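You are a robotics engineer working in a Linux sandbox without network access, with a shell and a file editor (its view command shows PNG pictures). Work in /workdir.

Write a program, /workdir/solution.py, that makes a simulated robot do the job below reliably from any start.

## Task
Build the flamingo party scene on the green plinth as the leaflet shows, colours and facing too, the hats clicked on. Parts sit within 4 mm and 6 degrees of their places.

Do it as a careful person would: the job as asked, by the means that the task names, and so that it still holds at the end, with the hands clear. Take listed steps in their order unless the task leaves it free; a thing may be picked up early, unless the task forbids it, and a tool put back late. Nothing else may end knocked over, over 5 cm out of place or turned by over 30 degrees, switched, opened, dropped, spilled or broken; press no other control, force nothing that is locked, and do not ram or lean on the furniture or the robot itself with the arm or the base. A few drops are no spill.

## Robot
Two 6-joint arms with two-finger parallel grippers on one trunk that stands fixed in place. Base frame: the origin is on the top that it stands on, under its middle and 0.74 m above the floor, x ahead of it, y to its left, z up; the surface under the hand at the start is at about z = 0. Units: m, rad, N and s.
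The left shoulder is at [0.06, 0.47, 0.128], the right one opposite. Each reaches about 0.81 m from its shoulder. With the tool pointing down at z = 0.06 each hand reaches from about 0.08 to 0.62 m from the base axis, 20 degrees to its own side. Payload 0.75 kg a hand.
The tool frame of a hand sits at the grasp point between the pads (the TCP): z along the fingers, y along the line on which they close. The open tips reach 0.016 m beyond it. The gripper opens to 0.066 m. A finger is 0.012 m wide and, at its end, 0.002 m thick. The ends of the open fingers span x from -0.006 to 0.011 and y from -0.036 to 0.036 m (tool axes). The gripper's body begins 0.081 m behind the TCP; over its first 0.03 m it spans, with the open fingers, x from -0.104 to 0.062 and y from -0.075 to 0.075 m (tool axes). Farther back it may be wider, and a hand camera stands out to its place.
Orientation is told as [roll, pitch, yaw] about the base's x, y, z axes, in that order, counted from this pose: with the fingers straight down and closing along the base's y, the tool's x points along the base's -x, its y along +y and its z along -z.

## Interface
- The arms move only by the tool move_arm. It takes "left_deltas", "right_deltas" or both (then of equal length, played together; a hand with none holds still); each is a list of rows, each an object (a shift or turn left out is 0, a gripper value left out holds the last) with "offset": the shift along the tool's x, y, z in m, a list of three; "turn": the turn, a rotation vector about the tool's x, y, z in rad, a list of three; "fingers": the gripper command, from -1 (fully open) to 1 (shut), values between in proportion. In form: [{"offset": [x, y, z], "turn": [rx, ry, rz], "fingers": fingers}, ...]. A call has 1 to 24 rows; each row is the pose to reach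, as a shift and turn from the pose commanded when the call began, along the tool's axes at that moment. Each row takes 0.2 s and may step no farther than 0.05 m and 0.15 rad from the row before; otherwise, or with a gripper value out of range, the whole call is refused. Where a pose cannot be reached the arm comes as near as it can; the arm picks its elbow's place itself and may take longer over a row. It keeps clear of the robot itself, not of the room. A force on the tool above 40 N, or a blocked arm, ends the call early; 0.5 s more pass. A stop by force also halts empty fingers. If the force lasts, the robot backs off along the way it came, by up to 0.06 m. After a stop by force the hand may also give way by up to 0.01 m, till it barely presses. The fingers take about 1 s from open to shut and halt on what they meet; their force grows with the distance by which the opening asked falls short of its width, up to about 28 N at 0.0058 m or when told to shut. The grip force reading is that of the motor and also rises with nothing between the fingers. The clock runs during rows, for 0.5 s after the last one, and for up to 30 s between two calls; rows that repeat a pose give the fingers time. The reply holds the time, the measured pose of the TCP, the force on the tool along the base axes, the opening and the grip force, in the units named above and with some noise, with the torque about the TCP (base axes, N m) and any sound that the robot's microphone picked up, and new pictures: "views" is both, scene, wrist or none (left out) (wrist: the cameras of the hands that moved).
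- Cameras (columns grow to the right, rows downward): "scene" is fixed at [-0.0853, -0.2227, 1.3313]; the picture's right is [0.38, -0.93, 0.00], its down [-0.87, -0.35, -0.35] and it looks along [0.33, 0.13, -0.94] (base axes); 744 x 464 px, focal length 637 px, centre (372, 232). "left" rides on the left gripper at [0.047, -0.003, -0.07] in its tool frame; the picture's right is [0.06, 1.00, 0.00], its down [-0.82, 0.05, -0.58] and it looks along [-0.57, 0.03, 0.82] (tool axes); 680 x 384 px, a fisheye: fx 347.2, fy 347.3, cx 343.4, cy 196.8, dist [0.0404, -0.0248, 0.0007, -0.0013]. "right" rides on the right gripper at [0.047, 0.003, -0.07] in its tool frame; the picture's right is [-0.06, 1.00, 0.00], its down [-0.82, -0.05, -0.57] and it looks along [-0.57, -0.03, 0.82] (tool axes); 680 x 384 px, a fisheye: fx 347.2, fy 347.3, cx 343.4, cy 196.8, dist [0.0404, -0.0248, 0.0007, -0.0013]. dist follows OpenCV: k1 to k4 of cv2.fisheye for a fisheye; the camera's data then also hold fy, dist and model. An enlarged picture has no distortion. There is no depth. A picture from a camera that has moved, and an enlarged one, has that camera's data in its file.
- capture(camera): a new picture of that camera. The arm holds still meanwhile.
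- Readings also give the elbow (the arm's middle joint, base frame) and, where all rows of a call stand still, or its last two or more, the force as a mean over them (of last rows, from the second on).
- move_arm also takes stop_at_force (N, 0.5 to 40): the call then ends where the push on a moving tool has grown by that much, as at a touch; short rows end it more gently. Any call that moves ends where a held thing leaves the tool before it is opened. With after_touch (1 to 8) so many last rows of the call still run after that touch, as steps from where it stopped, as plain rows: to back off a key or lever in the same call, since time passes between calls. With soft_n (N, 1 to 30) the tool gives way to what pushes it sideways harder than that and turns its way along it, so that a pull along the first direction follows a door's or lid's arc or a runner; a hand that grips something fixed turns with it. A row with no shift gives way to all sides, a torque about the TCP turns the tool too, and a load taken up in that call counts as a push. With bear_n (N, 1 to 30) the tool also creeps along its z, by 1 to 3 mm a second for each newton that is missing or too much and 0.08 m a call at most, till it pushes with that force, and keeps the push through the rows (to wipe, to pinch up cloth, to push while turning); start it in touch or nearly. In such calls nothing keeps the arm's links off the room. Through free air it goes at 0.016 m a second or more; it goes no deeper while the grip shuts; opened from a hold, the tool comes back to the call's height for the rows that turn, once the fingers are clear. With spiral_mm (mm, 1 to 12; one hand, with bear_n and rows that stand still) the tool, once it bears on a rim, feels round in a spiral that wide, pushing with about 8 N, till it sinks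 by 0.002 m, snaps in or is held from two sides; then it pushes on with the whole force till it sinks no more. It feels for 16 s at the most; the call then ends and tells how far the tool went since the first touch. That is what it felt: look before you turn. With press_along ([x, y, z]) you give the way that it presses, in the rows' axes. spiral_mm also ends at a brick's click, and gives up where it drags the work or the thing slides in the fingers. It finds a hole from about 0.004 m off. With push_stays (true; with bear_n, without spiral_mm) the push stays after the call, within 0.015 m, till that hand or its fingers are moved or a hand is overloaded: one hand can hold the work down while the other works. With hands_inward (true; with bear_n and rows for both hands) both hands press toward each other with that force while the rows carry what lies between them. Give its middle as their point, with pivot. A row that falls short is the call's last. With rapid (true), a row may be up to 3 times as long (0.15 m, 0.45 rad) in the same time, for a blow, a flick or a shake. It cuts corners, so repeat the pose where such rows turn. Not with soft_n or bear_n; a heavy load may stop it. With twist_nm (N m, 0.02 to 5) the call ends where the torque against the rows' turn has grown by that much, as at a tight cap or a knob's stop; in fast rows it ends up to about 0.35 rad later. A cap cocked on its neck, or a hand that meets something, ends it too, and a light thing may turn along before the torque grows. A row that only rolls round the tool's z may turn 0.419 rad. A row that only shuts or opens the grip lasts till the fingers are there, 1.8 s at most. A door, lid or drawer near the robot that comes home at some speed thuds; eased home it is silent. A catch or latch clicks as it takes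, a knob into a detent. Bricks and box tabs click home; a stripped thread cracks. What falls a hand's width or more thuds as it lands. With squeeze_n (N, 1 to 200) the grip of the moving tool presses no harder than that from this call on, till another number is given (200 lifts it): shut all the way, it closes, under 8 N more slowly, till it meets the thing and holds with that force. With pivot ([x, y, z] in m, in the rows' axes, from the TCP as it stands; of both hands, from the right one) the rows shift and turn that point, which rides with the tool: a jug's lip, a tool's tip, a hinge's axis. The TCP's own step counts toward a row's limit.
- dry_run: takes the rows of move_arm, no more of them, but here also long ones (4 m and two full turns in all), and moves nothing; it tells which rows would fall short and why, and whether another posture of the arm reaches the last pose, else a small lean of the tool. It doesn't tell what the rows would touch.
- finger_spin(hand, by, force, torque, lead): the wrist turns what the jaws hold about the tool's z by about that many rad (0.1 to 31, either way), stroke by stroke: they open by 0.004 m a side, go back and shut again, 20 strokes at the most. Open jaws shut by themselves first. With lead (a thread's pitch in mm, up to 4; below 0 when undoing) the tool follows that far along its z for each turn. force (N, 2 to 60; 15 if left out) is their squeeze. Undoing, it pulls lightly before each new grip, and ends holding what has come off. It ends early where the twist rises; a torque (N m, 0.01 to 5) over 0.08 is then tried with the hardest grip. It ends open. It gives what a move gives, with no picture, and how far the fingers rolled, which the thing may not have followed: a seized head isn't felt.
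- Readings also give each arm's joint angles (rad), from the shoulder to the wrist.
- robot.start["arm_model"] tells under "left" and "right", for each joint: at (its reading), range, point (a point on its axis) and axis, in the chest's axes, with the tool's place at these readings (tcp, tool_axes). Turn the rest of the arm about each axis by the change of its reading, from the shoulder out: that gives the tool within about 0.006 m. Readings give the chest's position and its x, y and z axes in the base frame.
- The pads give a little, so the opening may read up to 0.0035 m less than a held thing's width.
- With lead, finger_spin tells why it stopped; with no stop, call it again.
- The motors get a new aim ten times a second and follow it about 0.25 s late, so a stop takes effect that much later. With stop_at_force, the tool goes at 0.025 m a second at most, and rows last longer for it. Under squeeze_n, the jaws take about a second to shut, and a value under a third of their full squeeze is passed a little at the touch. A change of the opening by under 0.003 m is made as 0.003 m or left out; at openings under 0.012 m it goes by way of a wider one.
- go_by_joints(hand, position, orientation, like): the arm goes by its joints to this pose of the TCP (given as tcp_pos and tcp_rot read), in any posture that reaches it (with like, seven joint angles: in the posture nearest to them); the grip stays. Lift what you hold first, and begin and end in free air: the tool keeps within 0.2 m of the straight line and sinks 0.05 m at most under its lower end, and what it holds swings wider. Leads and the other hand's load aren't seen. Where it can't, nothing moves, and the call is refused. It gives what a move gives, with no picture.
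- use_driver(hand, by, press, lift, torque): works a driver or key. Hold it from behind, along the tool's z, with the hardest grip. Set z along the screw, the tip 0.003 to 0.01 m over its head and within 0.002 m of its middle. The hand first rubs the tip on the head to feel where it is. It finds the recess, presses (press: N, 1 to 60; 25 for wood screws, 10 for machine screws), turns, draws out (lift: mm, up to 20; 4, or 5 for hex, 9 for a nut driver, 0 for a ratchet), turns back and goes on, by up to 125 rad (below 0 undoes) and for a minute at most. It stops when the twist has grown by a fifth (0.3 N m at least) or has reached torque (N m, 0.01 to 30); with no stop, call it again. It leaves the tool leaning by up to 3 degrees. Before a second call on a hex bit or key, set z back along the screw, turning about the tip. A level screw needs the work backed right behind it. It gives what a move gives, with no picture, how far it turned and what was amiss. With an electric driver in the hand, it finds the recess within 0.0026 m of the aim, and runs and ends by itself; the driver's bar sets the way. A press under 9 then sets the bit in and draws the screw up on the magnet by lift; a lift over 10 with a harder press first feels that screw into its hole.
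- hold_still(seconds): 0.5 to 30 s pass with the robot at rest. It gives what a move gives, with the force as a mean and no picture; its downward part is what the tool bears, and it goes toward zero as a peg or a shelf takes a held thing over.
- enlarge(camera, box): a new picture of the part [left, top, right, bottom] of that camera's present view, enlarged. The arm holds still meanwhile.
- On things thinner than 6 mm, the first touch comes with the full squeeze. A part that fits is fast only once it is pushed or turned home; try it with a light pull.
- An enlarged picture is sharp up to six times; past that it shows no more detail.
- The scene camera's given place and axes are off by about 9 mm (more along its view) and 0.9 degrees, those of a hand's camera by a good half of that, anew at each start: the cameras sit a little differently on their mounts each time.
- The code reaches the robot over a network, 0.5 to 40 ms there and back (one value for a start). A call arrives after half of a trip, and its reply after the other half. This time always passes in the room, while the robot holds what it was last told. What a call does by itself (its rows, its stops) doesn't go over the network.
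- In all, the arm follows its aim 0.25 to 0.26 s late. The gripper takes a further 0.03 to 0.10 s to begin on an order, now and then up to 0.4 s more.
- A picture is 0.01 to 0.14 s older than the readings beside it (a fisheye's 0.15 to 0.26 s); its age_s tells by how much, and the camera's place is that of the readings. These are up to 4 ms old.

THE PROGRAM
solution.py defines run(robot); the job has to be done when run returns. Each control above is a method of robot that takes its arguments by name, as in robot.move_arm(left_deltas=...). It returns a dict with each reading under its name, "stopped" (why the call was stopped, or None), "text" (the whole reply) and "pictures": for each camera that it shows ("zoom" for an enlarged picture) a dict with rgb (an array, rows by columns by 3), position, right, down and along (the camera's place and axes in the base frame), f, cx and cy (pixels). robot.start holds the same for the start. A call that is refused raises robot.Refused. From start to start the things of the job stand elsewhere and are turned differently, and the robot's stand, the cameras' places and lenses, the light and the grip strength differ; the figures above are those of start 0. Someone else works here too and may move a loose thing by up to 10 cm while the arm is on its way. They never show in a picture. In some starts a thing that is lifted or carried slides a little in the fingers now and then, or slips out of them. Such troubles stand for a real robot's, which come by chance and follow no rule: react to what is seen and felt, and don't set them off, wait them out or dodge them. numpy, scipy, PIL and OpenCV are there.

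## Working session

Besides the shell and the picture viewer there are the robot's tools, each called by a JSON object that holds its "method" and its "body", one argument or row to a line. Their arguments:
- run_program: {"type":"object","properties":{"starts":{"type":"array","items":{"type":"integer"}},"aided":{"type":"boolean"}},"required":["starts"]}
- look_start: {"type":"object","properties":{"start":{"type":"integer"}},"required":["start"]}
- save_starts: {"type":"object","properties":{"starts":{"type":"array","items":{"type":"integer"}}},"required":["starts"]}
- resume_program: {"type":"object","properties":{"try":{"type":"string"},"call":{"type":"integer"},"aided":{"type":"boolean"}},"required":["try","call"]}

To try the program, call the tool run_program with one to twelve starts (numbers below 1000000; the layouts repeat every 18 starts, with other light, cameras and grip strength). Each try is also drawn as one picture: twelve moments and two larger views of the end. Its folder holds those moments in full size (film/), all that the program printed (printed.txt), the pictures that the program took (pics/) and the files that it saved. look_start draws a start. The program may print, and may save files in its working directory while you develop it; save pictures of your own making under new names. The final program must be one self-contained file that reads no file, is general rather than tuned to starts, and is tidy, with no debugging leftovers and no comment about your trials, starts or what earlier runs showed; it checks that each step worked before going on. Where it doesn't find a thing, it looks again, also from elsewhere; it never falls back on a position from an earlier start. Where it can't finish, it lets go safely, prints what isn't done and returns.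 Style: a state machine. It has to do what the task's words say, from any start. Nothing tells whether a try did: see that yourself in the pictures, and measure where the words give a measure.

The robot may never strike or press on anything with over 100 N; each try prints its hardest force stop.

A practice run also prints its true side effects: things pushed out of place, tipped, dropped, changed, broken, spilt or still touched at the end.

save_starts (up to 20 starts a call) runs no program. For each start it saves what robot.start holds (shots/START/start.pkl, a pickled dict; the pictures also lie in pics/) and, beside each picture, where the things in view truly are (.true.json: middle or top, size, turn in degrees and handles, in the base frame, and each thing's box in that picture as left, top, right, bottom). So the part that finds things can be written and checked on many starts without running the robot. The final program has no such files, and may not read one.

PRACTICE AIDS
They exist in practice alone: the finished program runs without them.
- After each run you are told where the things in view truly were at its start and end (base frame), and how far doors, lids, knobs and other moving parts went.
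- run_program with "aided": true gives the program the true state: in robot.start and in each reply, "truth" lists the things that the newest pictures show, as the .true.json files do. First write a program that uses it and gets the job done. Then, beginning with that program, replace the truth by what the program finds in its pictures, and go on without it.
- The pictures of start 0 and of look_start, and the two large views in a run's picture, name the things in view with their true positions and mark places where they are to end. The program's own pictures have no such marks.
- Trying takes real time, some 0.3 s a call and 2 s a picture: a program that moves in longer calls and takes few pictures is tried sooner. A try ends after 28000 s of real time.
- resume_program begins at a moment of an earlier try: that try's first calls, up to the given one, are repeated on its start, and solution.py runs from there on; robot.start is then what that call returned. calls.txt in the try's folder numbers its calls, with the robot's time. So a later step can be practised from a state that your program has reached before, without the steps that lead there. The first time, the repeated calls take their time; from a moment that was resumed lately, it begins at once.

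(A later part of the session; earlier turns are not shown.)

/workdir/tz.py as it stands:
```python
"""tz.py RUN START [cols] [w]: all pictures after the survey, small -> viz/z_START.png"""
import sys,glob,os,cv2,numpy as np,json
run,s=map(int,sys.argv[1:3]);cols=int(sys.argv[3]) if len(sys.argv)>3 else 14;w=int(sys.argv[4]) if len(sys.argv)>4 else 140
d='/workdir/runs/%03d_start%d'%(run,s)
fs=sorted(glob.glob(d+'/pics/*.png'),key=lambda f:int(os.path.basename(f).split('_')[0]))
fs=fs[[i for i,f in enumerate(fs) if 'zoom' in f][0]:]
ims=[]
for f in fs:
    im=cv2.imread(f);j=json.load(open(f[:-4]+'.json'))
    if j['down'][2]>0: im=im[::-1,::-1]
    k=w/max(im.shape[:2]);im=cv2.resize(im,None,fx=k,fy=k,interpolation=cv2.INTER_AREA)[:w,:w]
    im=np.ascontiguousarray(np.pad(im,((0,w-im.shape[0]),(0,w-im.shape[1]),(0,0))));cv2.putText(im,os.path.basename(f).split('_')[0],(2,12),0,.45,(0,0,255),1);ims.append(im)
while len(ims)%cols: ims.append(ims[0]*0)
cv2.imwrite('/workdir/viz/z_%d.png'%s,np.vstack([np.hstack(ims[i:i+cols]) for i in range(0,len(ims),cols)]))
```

View /workdir/viz/fin_0.png

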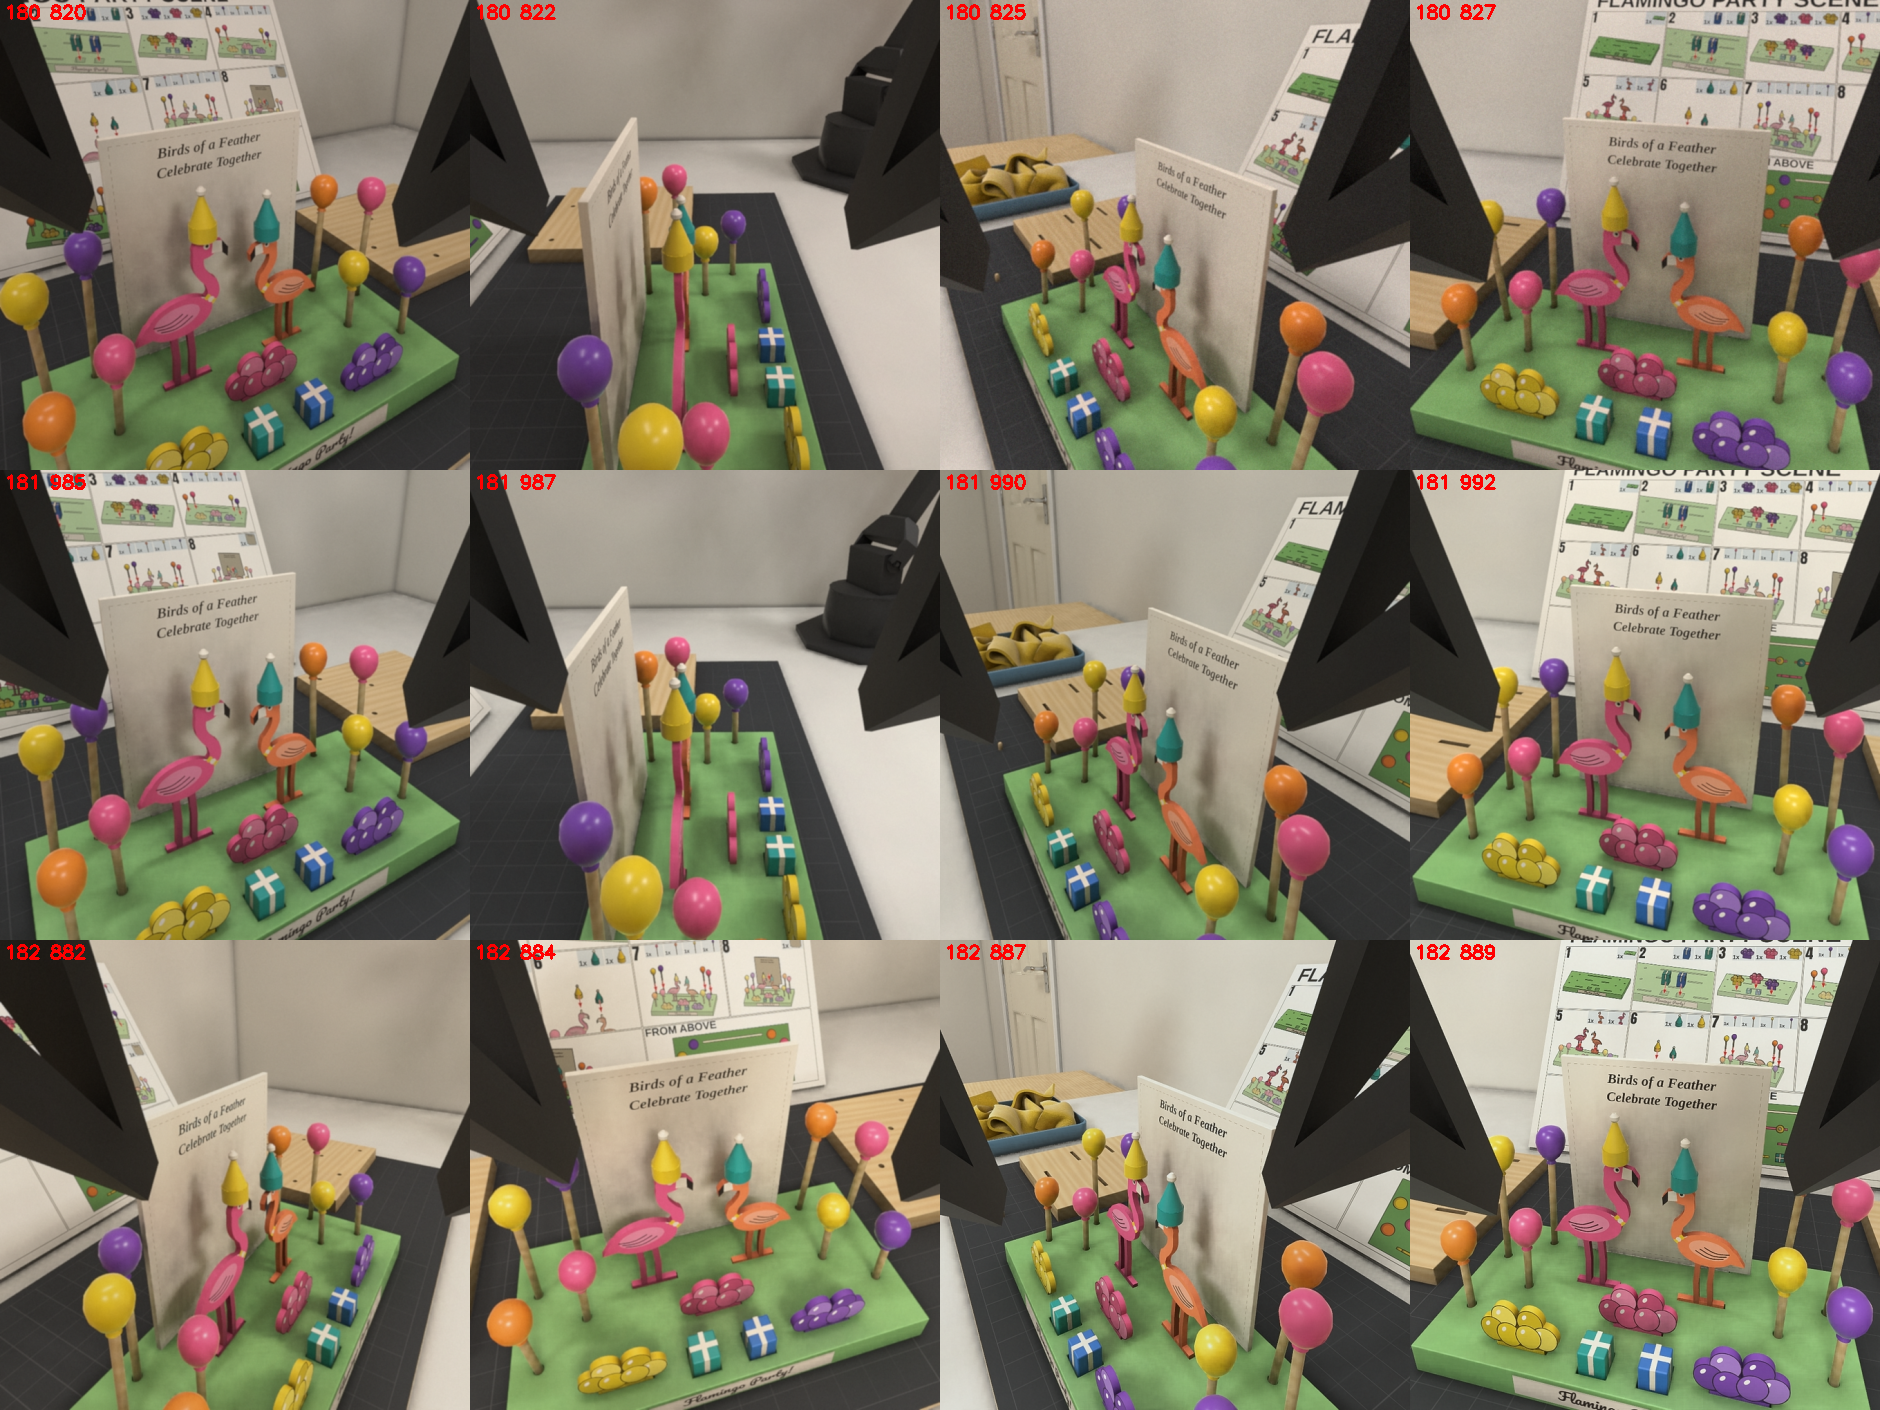

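View /workdir/viz/fin_1.png

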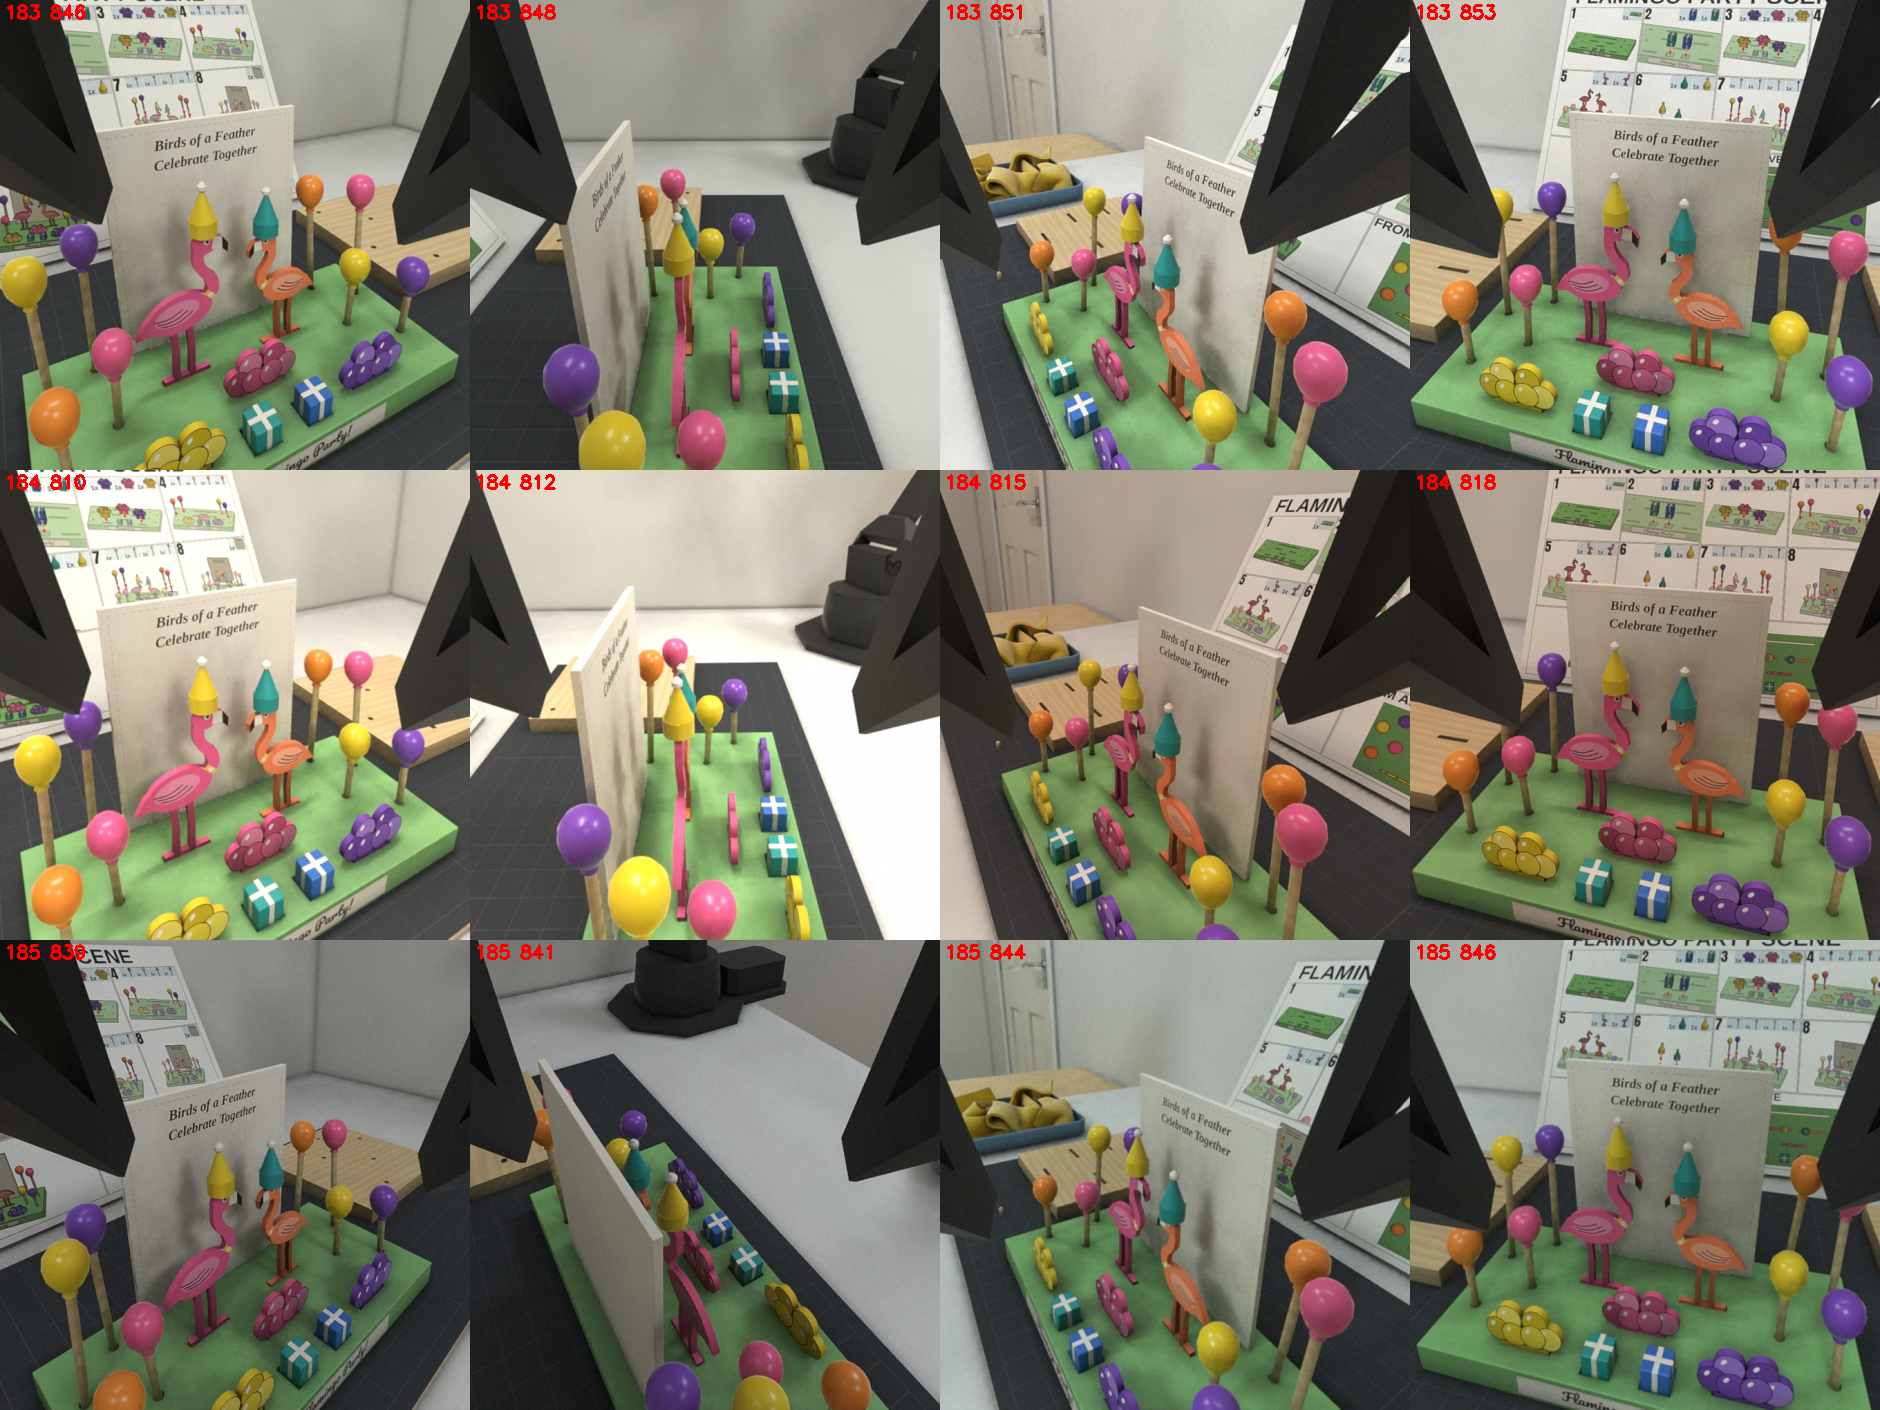

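View /workdir/viz/fin_2.png

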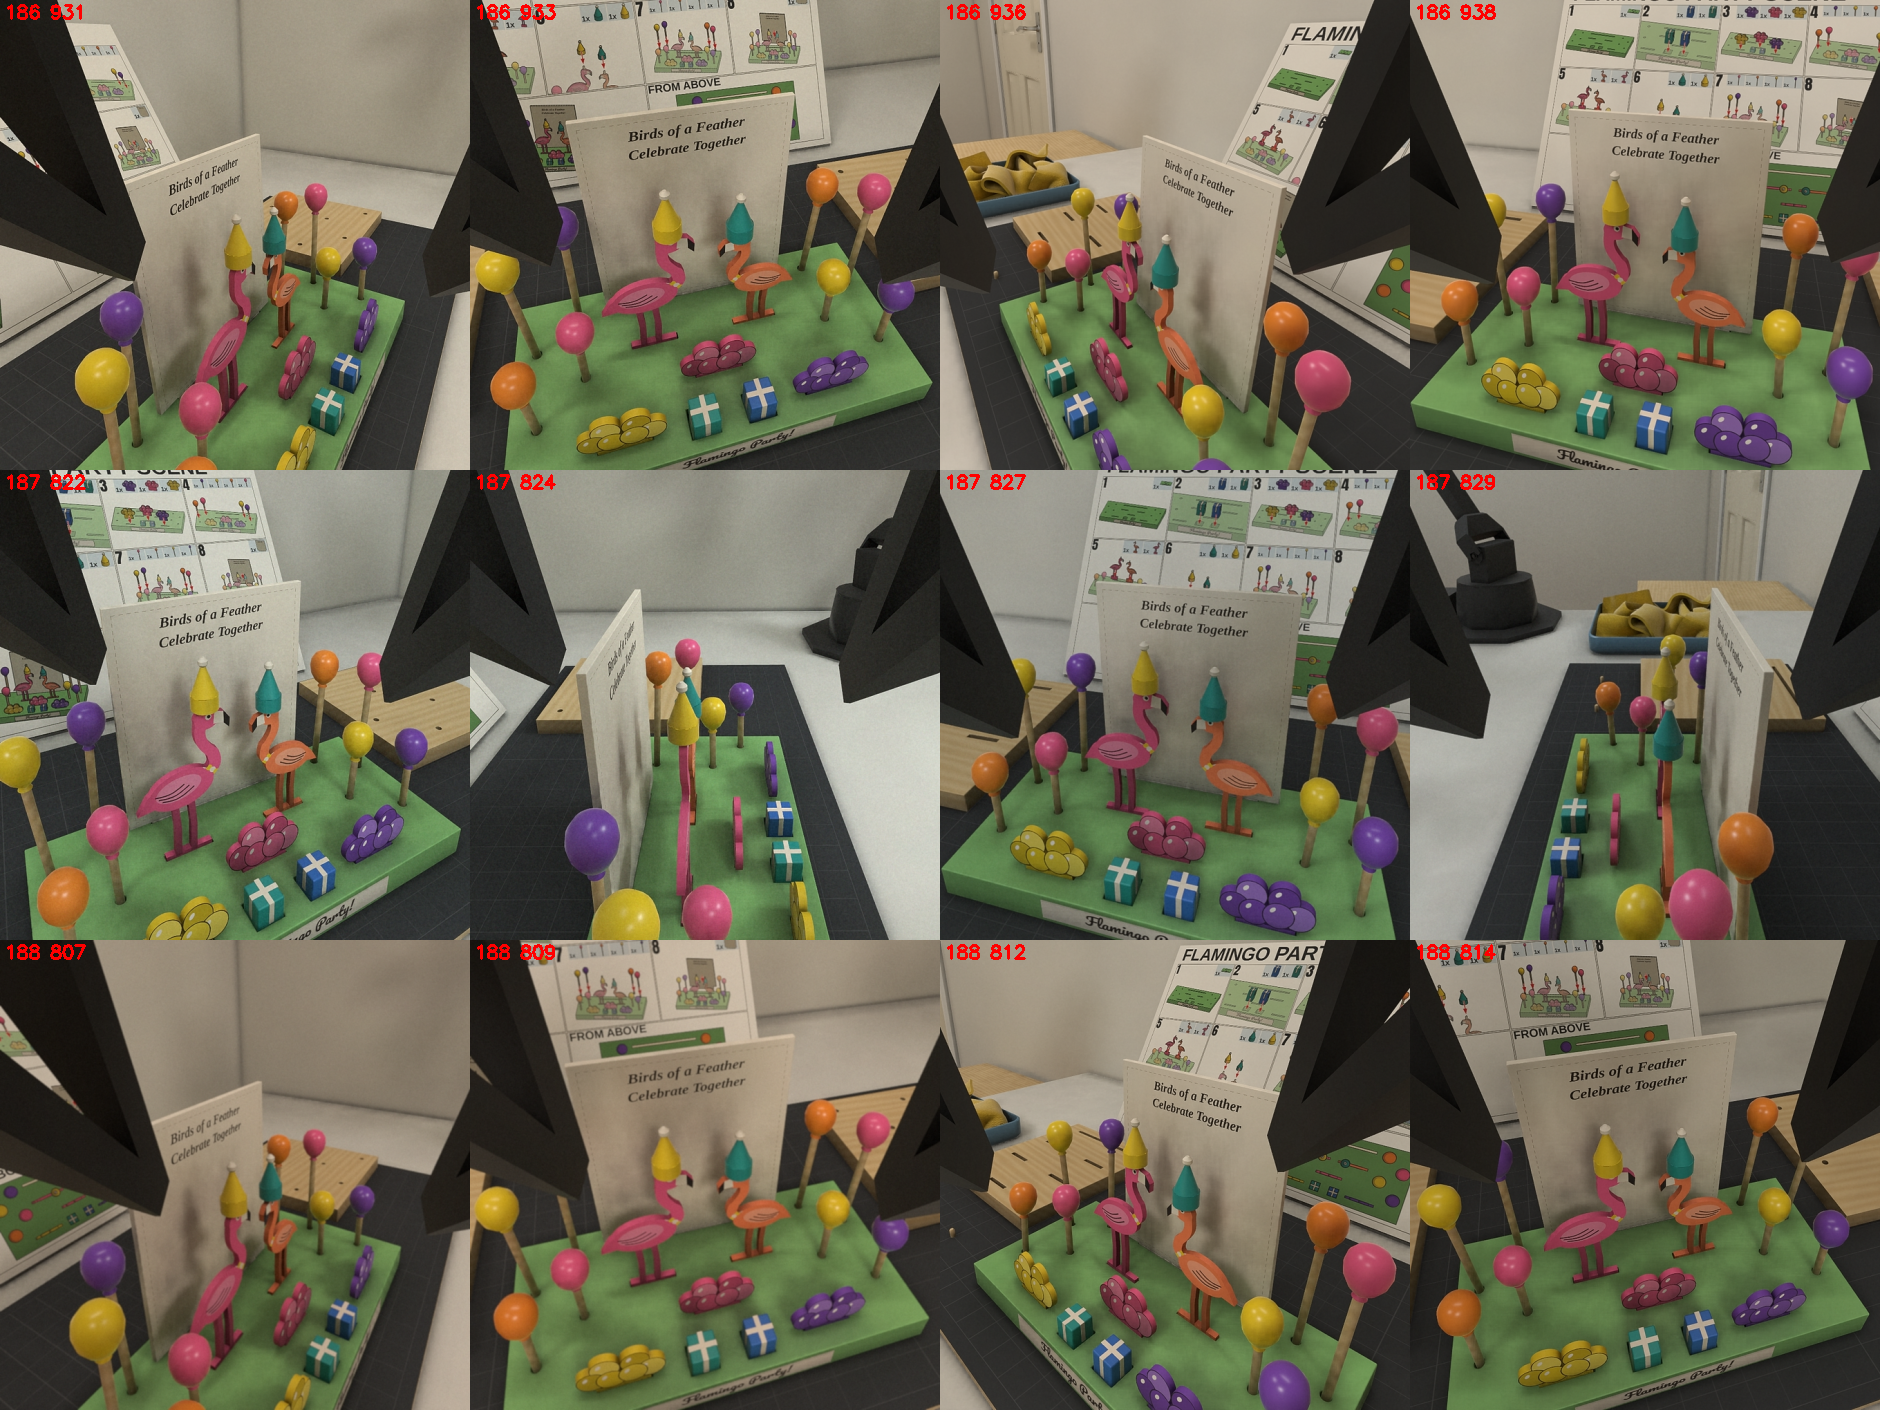

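View /workdir/viz/fin_3.png

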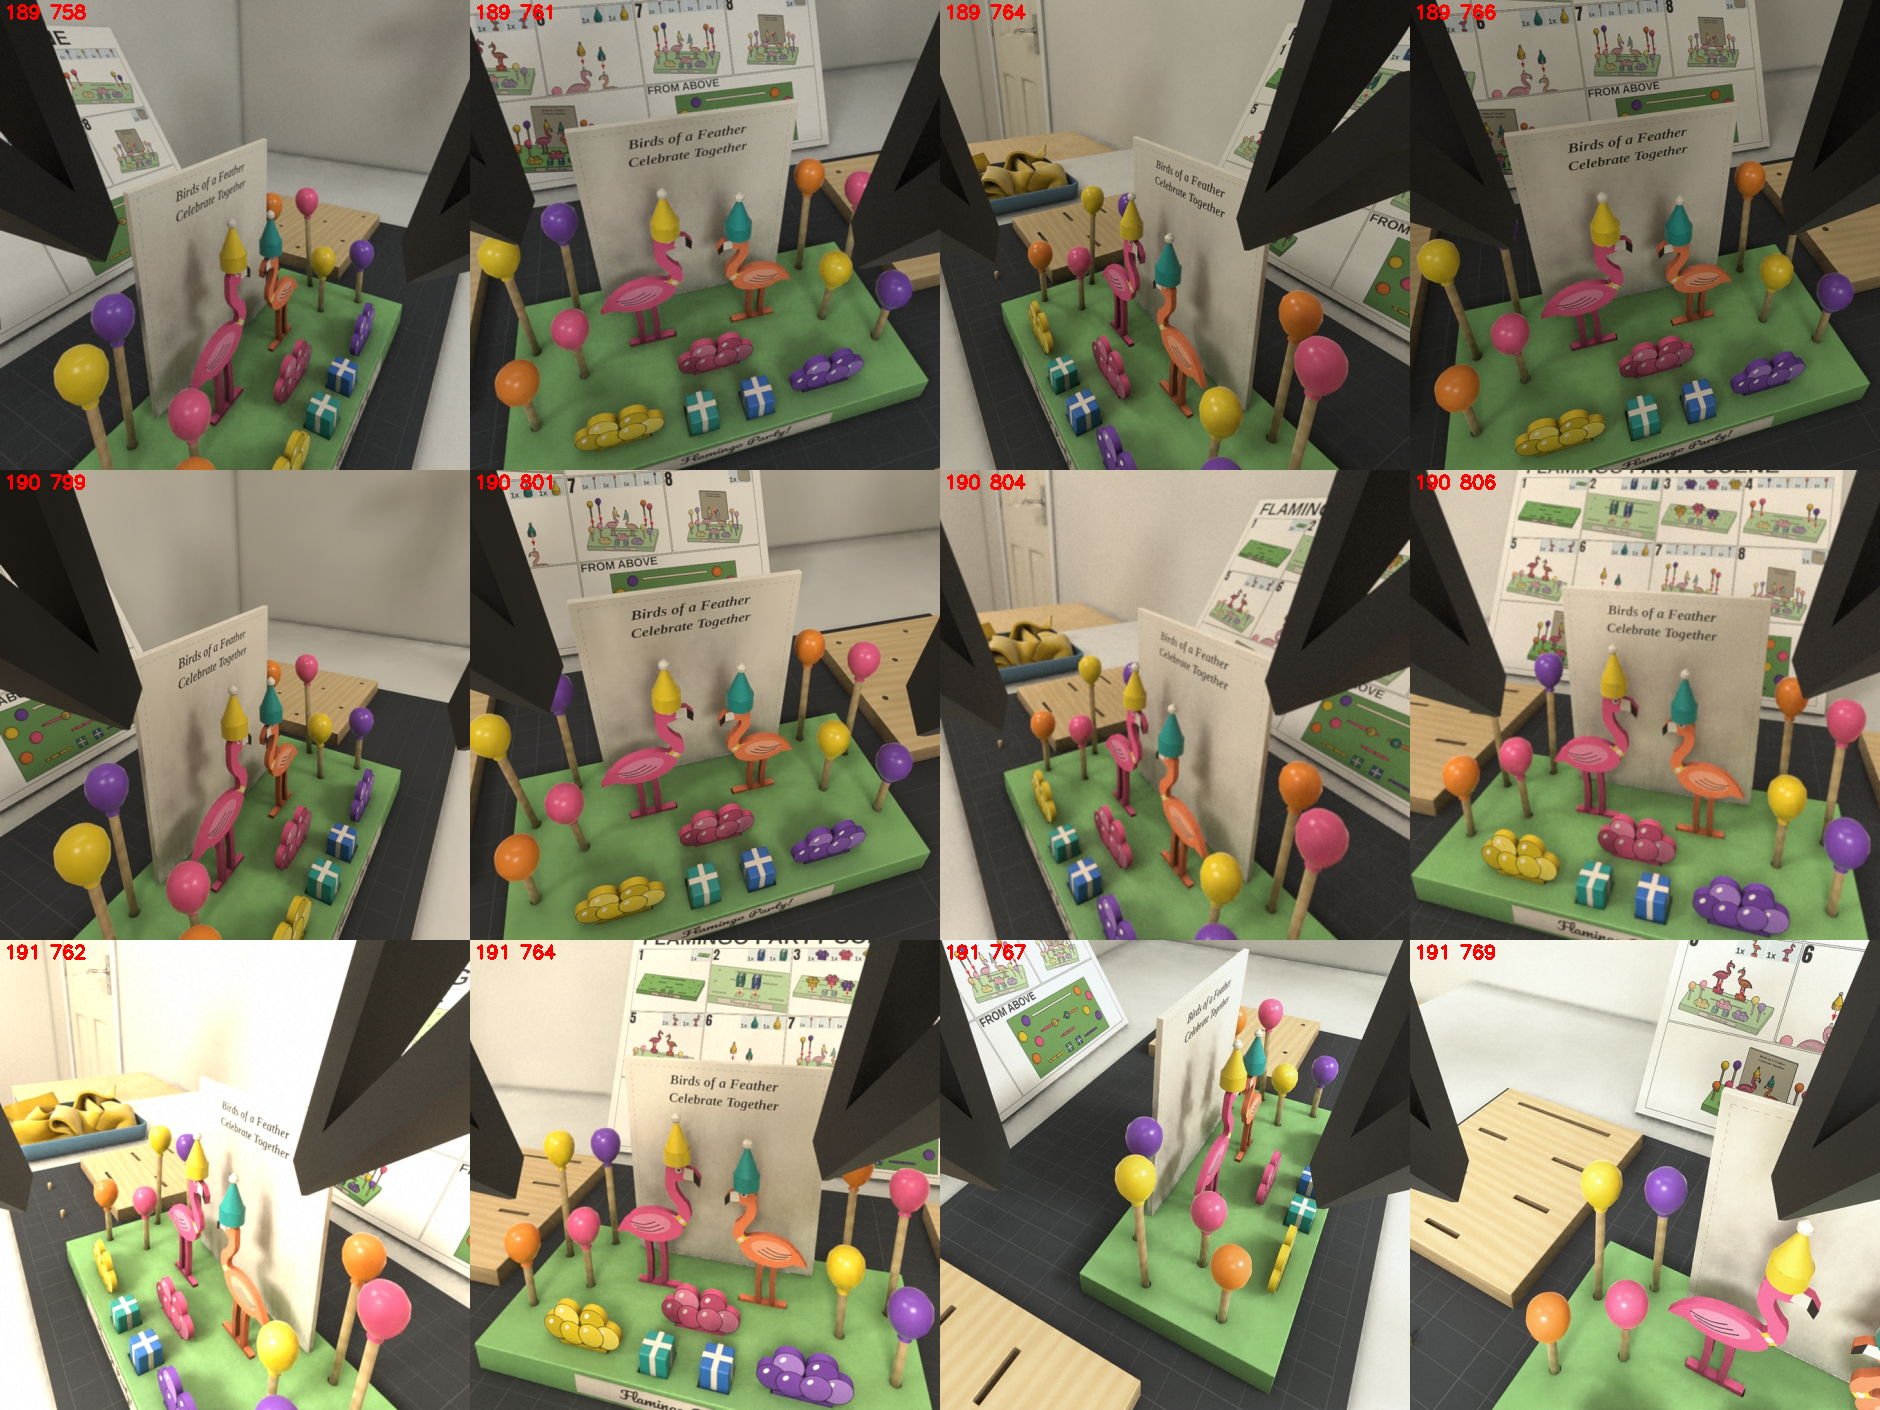

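```bash
cd /workdir; for s in 181 186 182; do python3 tz.py 64 $s 16 120; done; for s in $(seq 180 191); do echo $s $(ls runs/064_start$s/pics/*t.png | wc -l) $(ls runs/064_start$s/pics/*zoom.png | wc -l) $(grep -ci "thud\|left the tool\|stopped" runs/064_start$s/calls.txt); done
```

```text
180 42 126 0
181 38 132 0
182 34 124 0
183 34 121 0
184 34 126 0
185 34 122 0
186 36 126 0
187 34 126 0
188 34 121 0
189 36 117 0
190 42 127 0
191 34 114 0
```

View /workdir/viz/z_181.png

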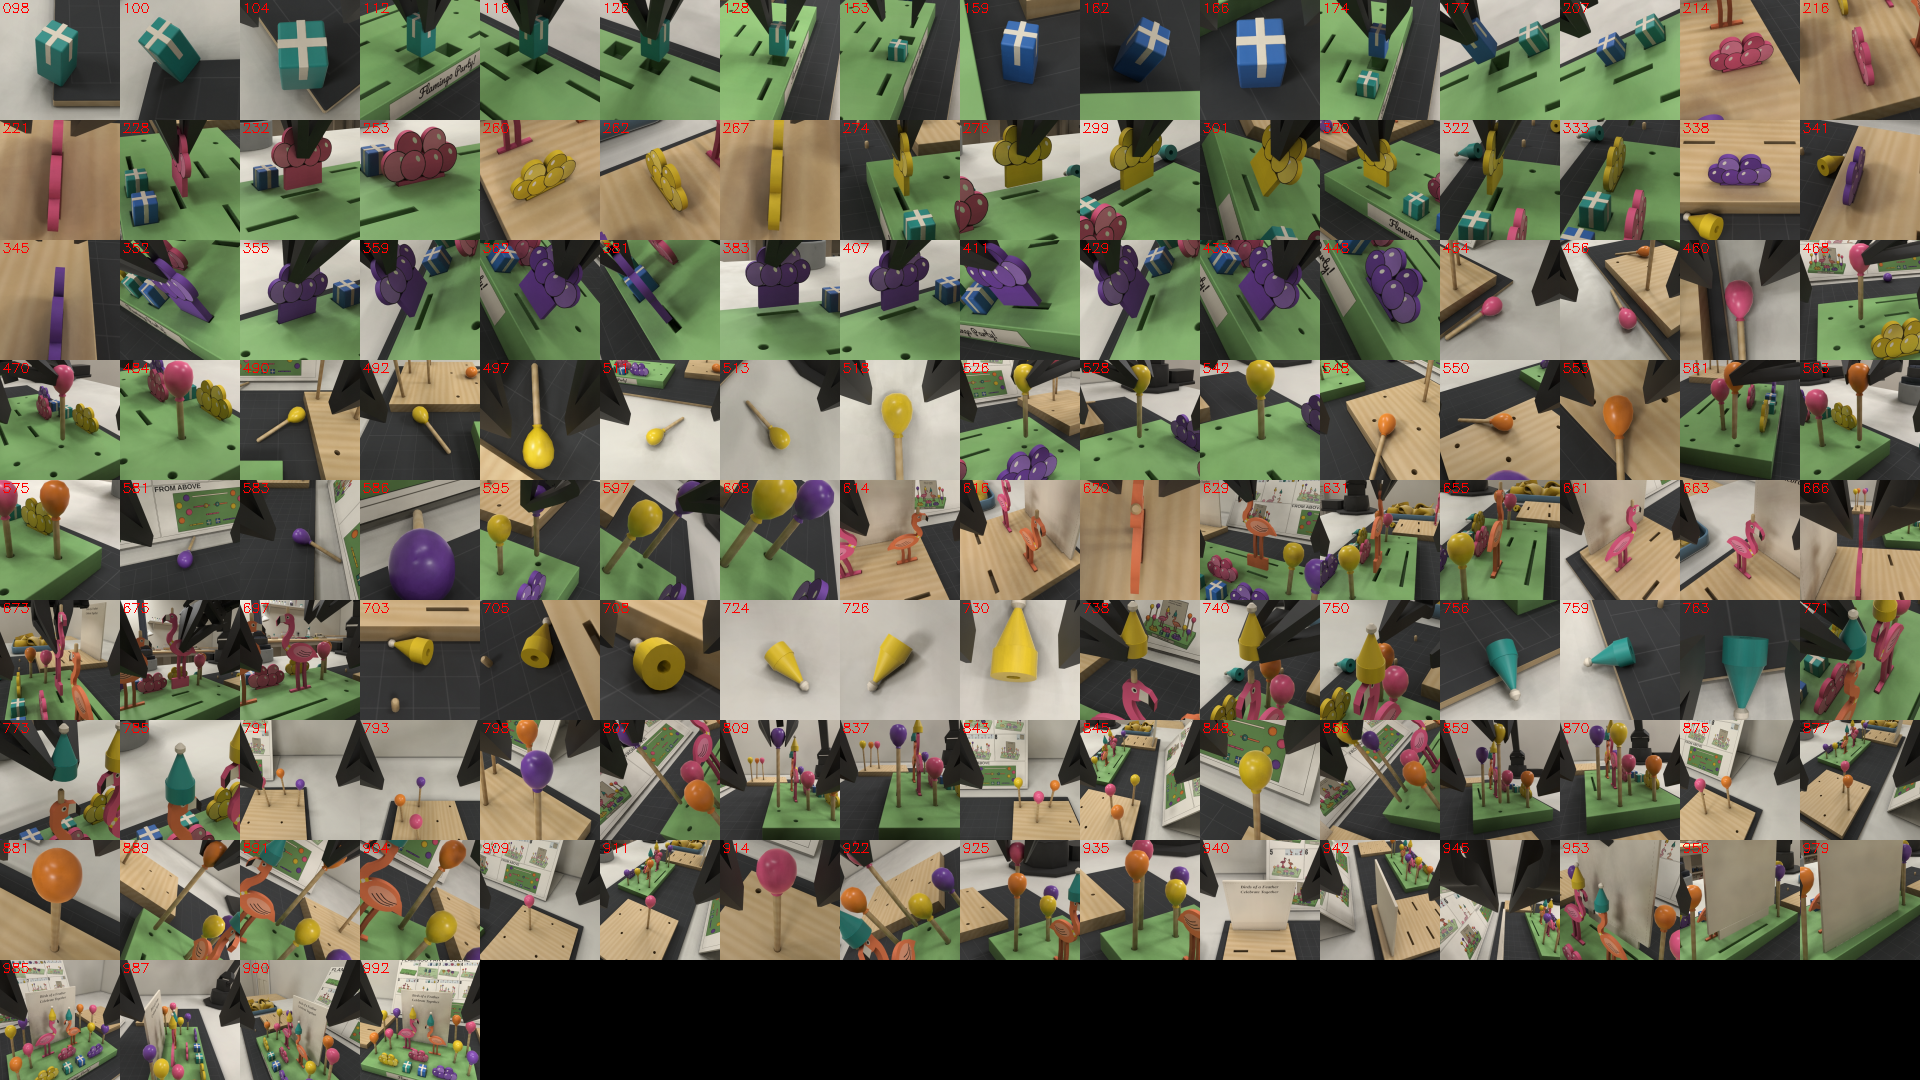

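View /workdir/viz/z_186.png

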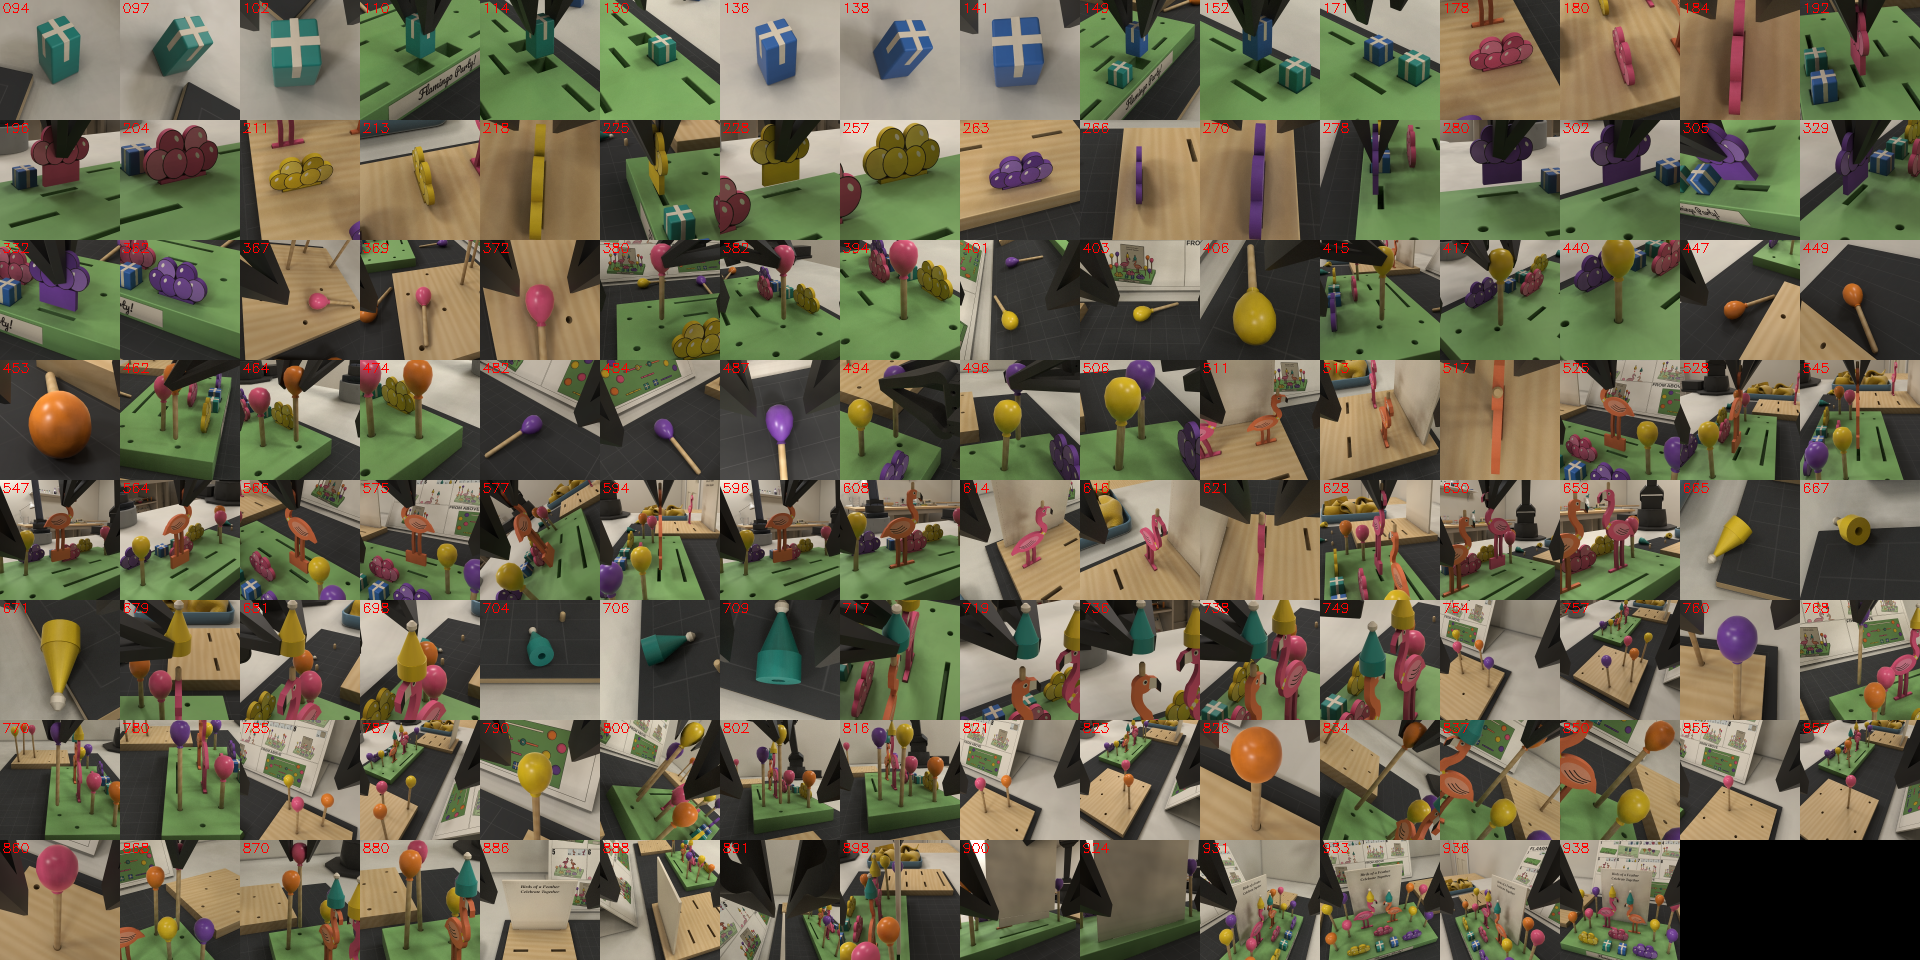

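View /workdir/viz/z_182.png

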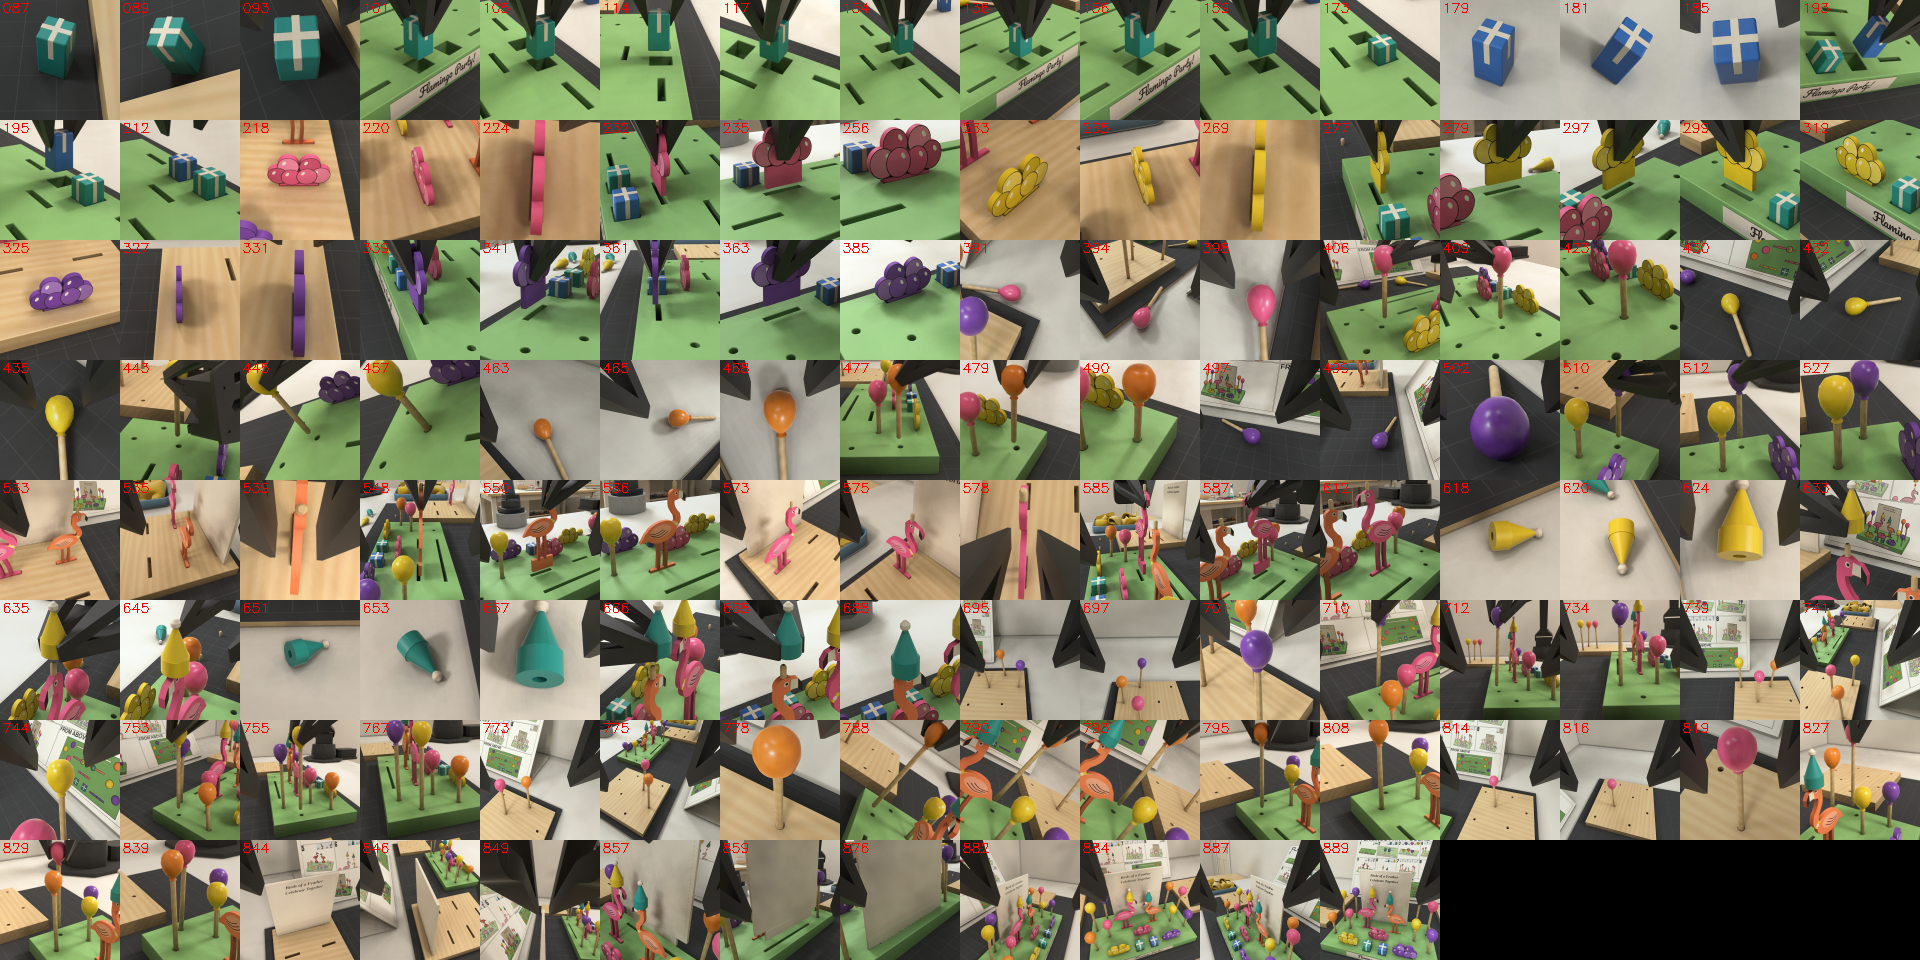

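```bash
cd /workdir; for s in 180 190; do python3 tz.py 64 $s 16 120; done; for s in 180 181 186 189 190; do echo $s $(ls runs/064_start$s/pics/*t.png | xargs -n1 basename | sort -n | tail -n +35 | cut -d_ -f1 | tr '\n' ' '); done
```

```text
180 140 143 145 147 151 153 176 178
181 087 089 091 094
186 087 089
189 087 089
190 087 089 284 286 288 290 293 295
```

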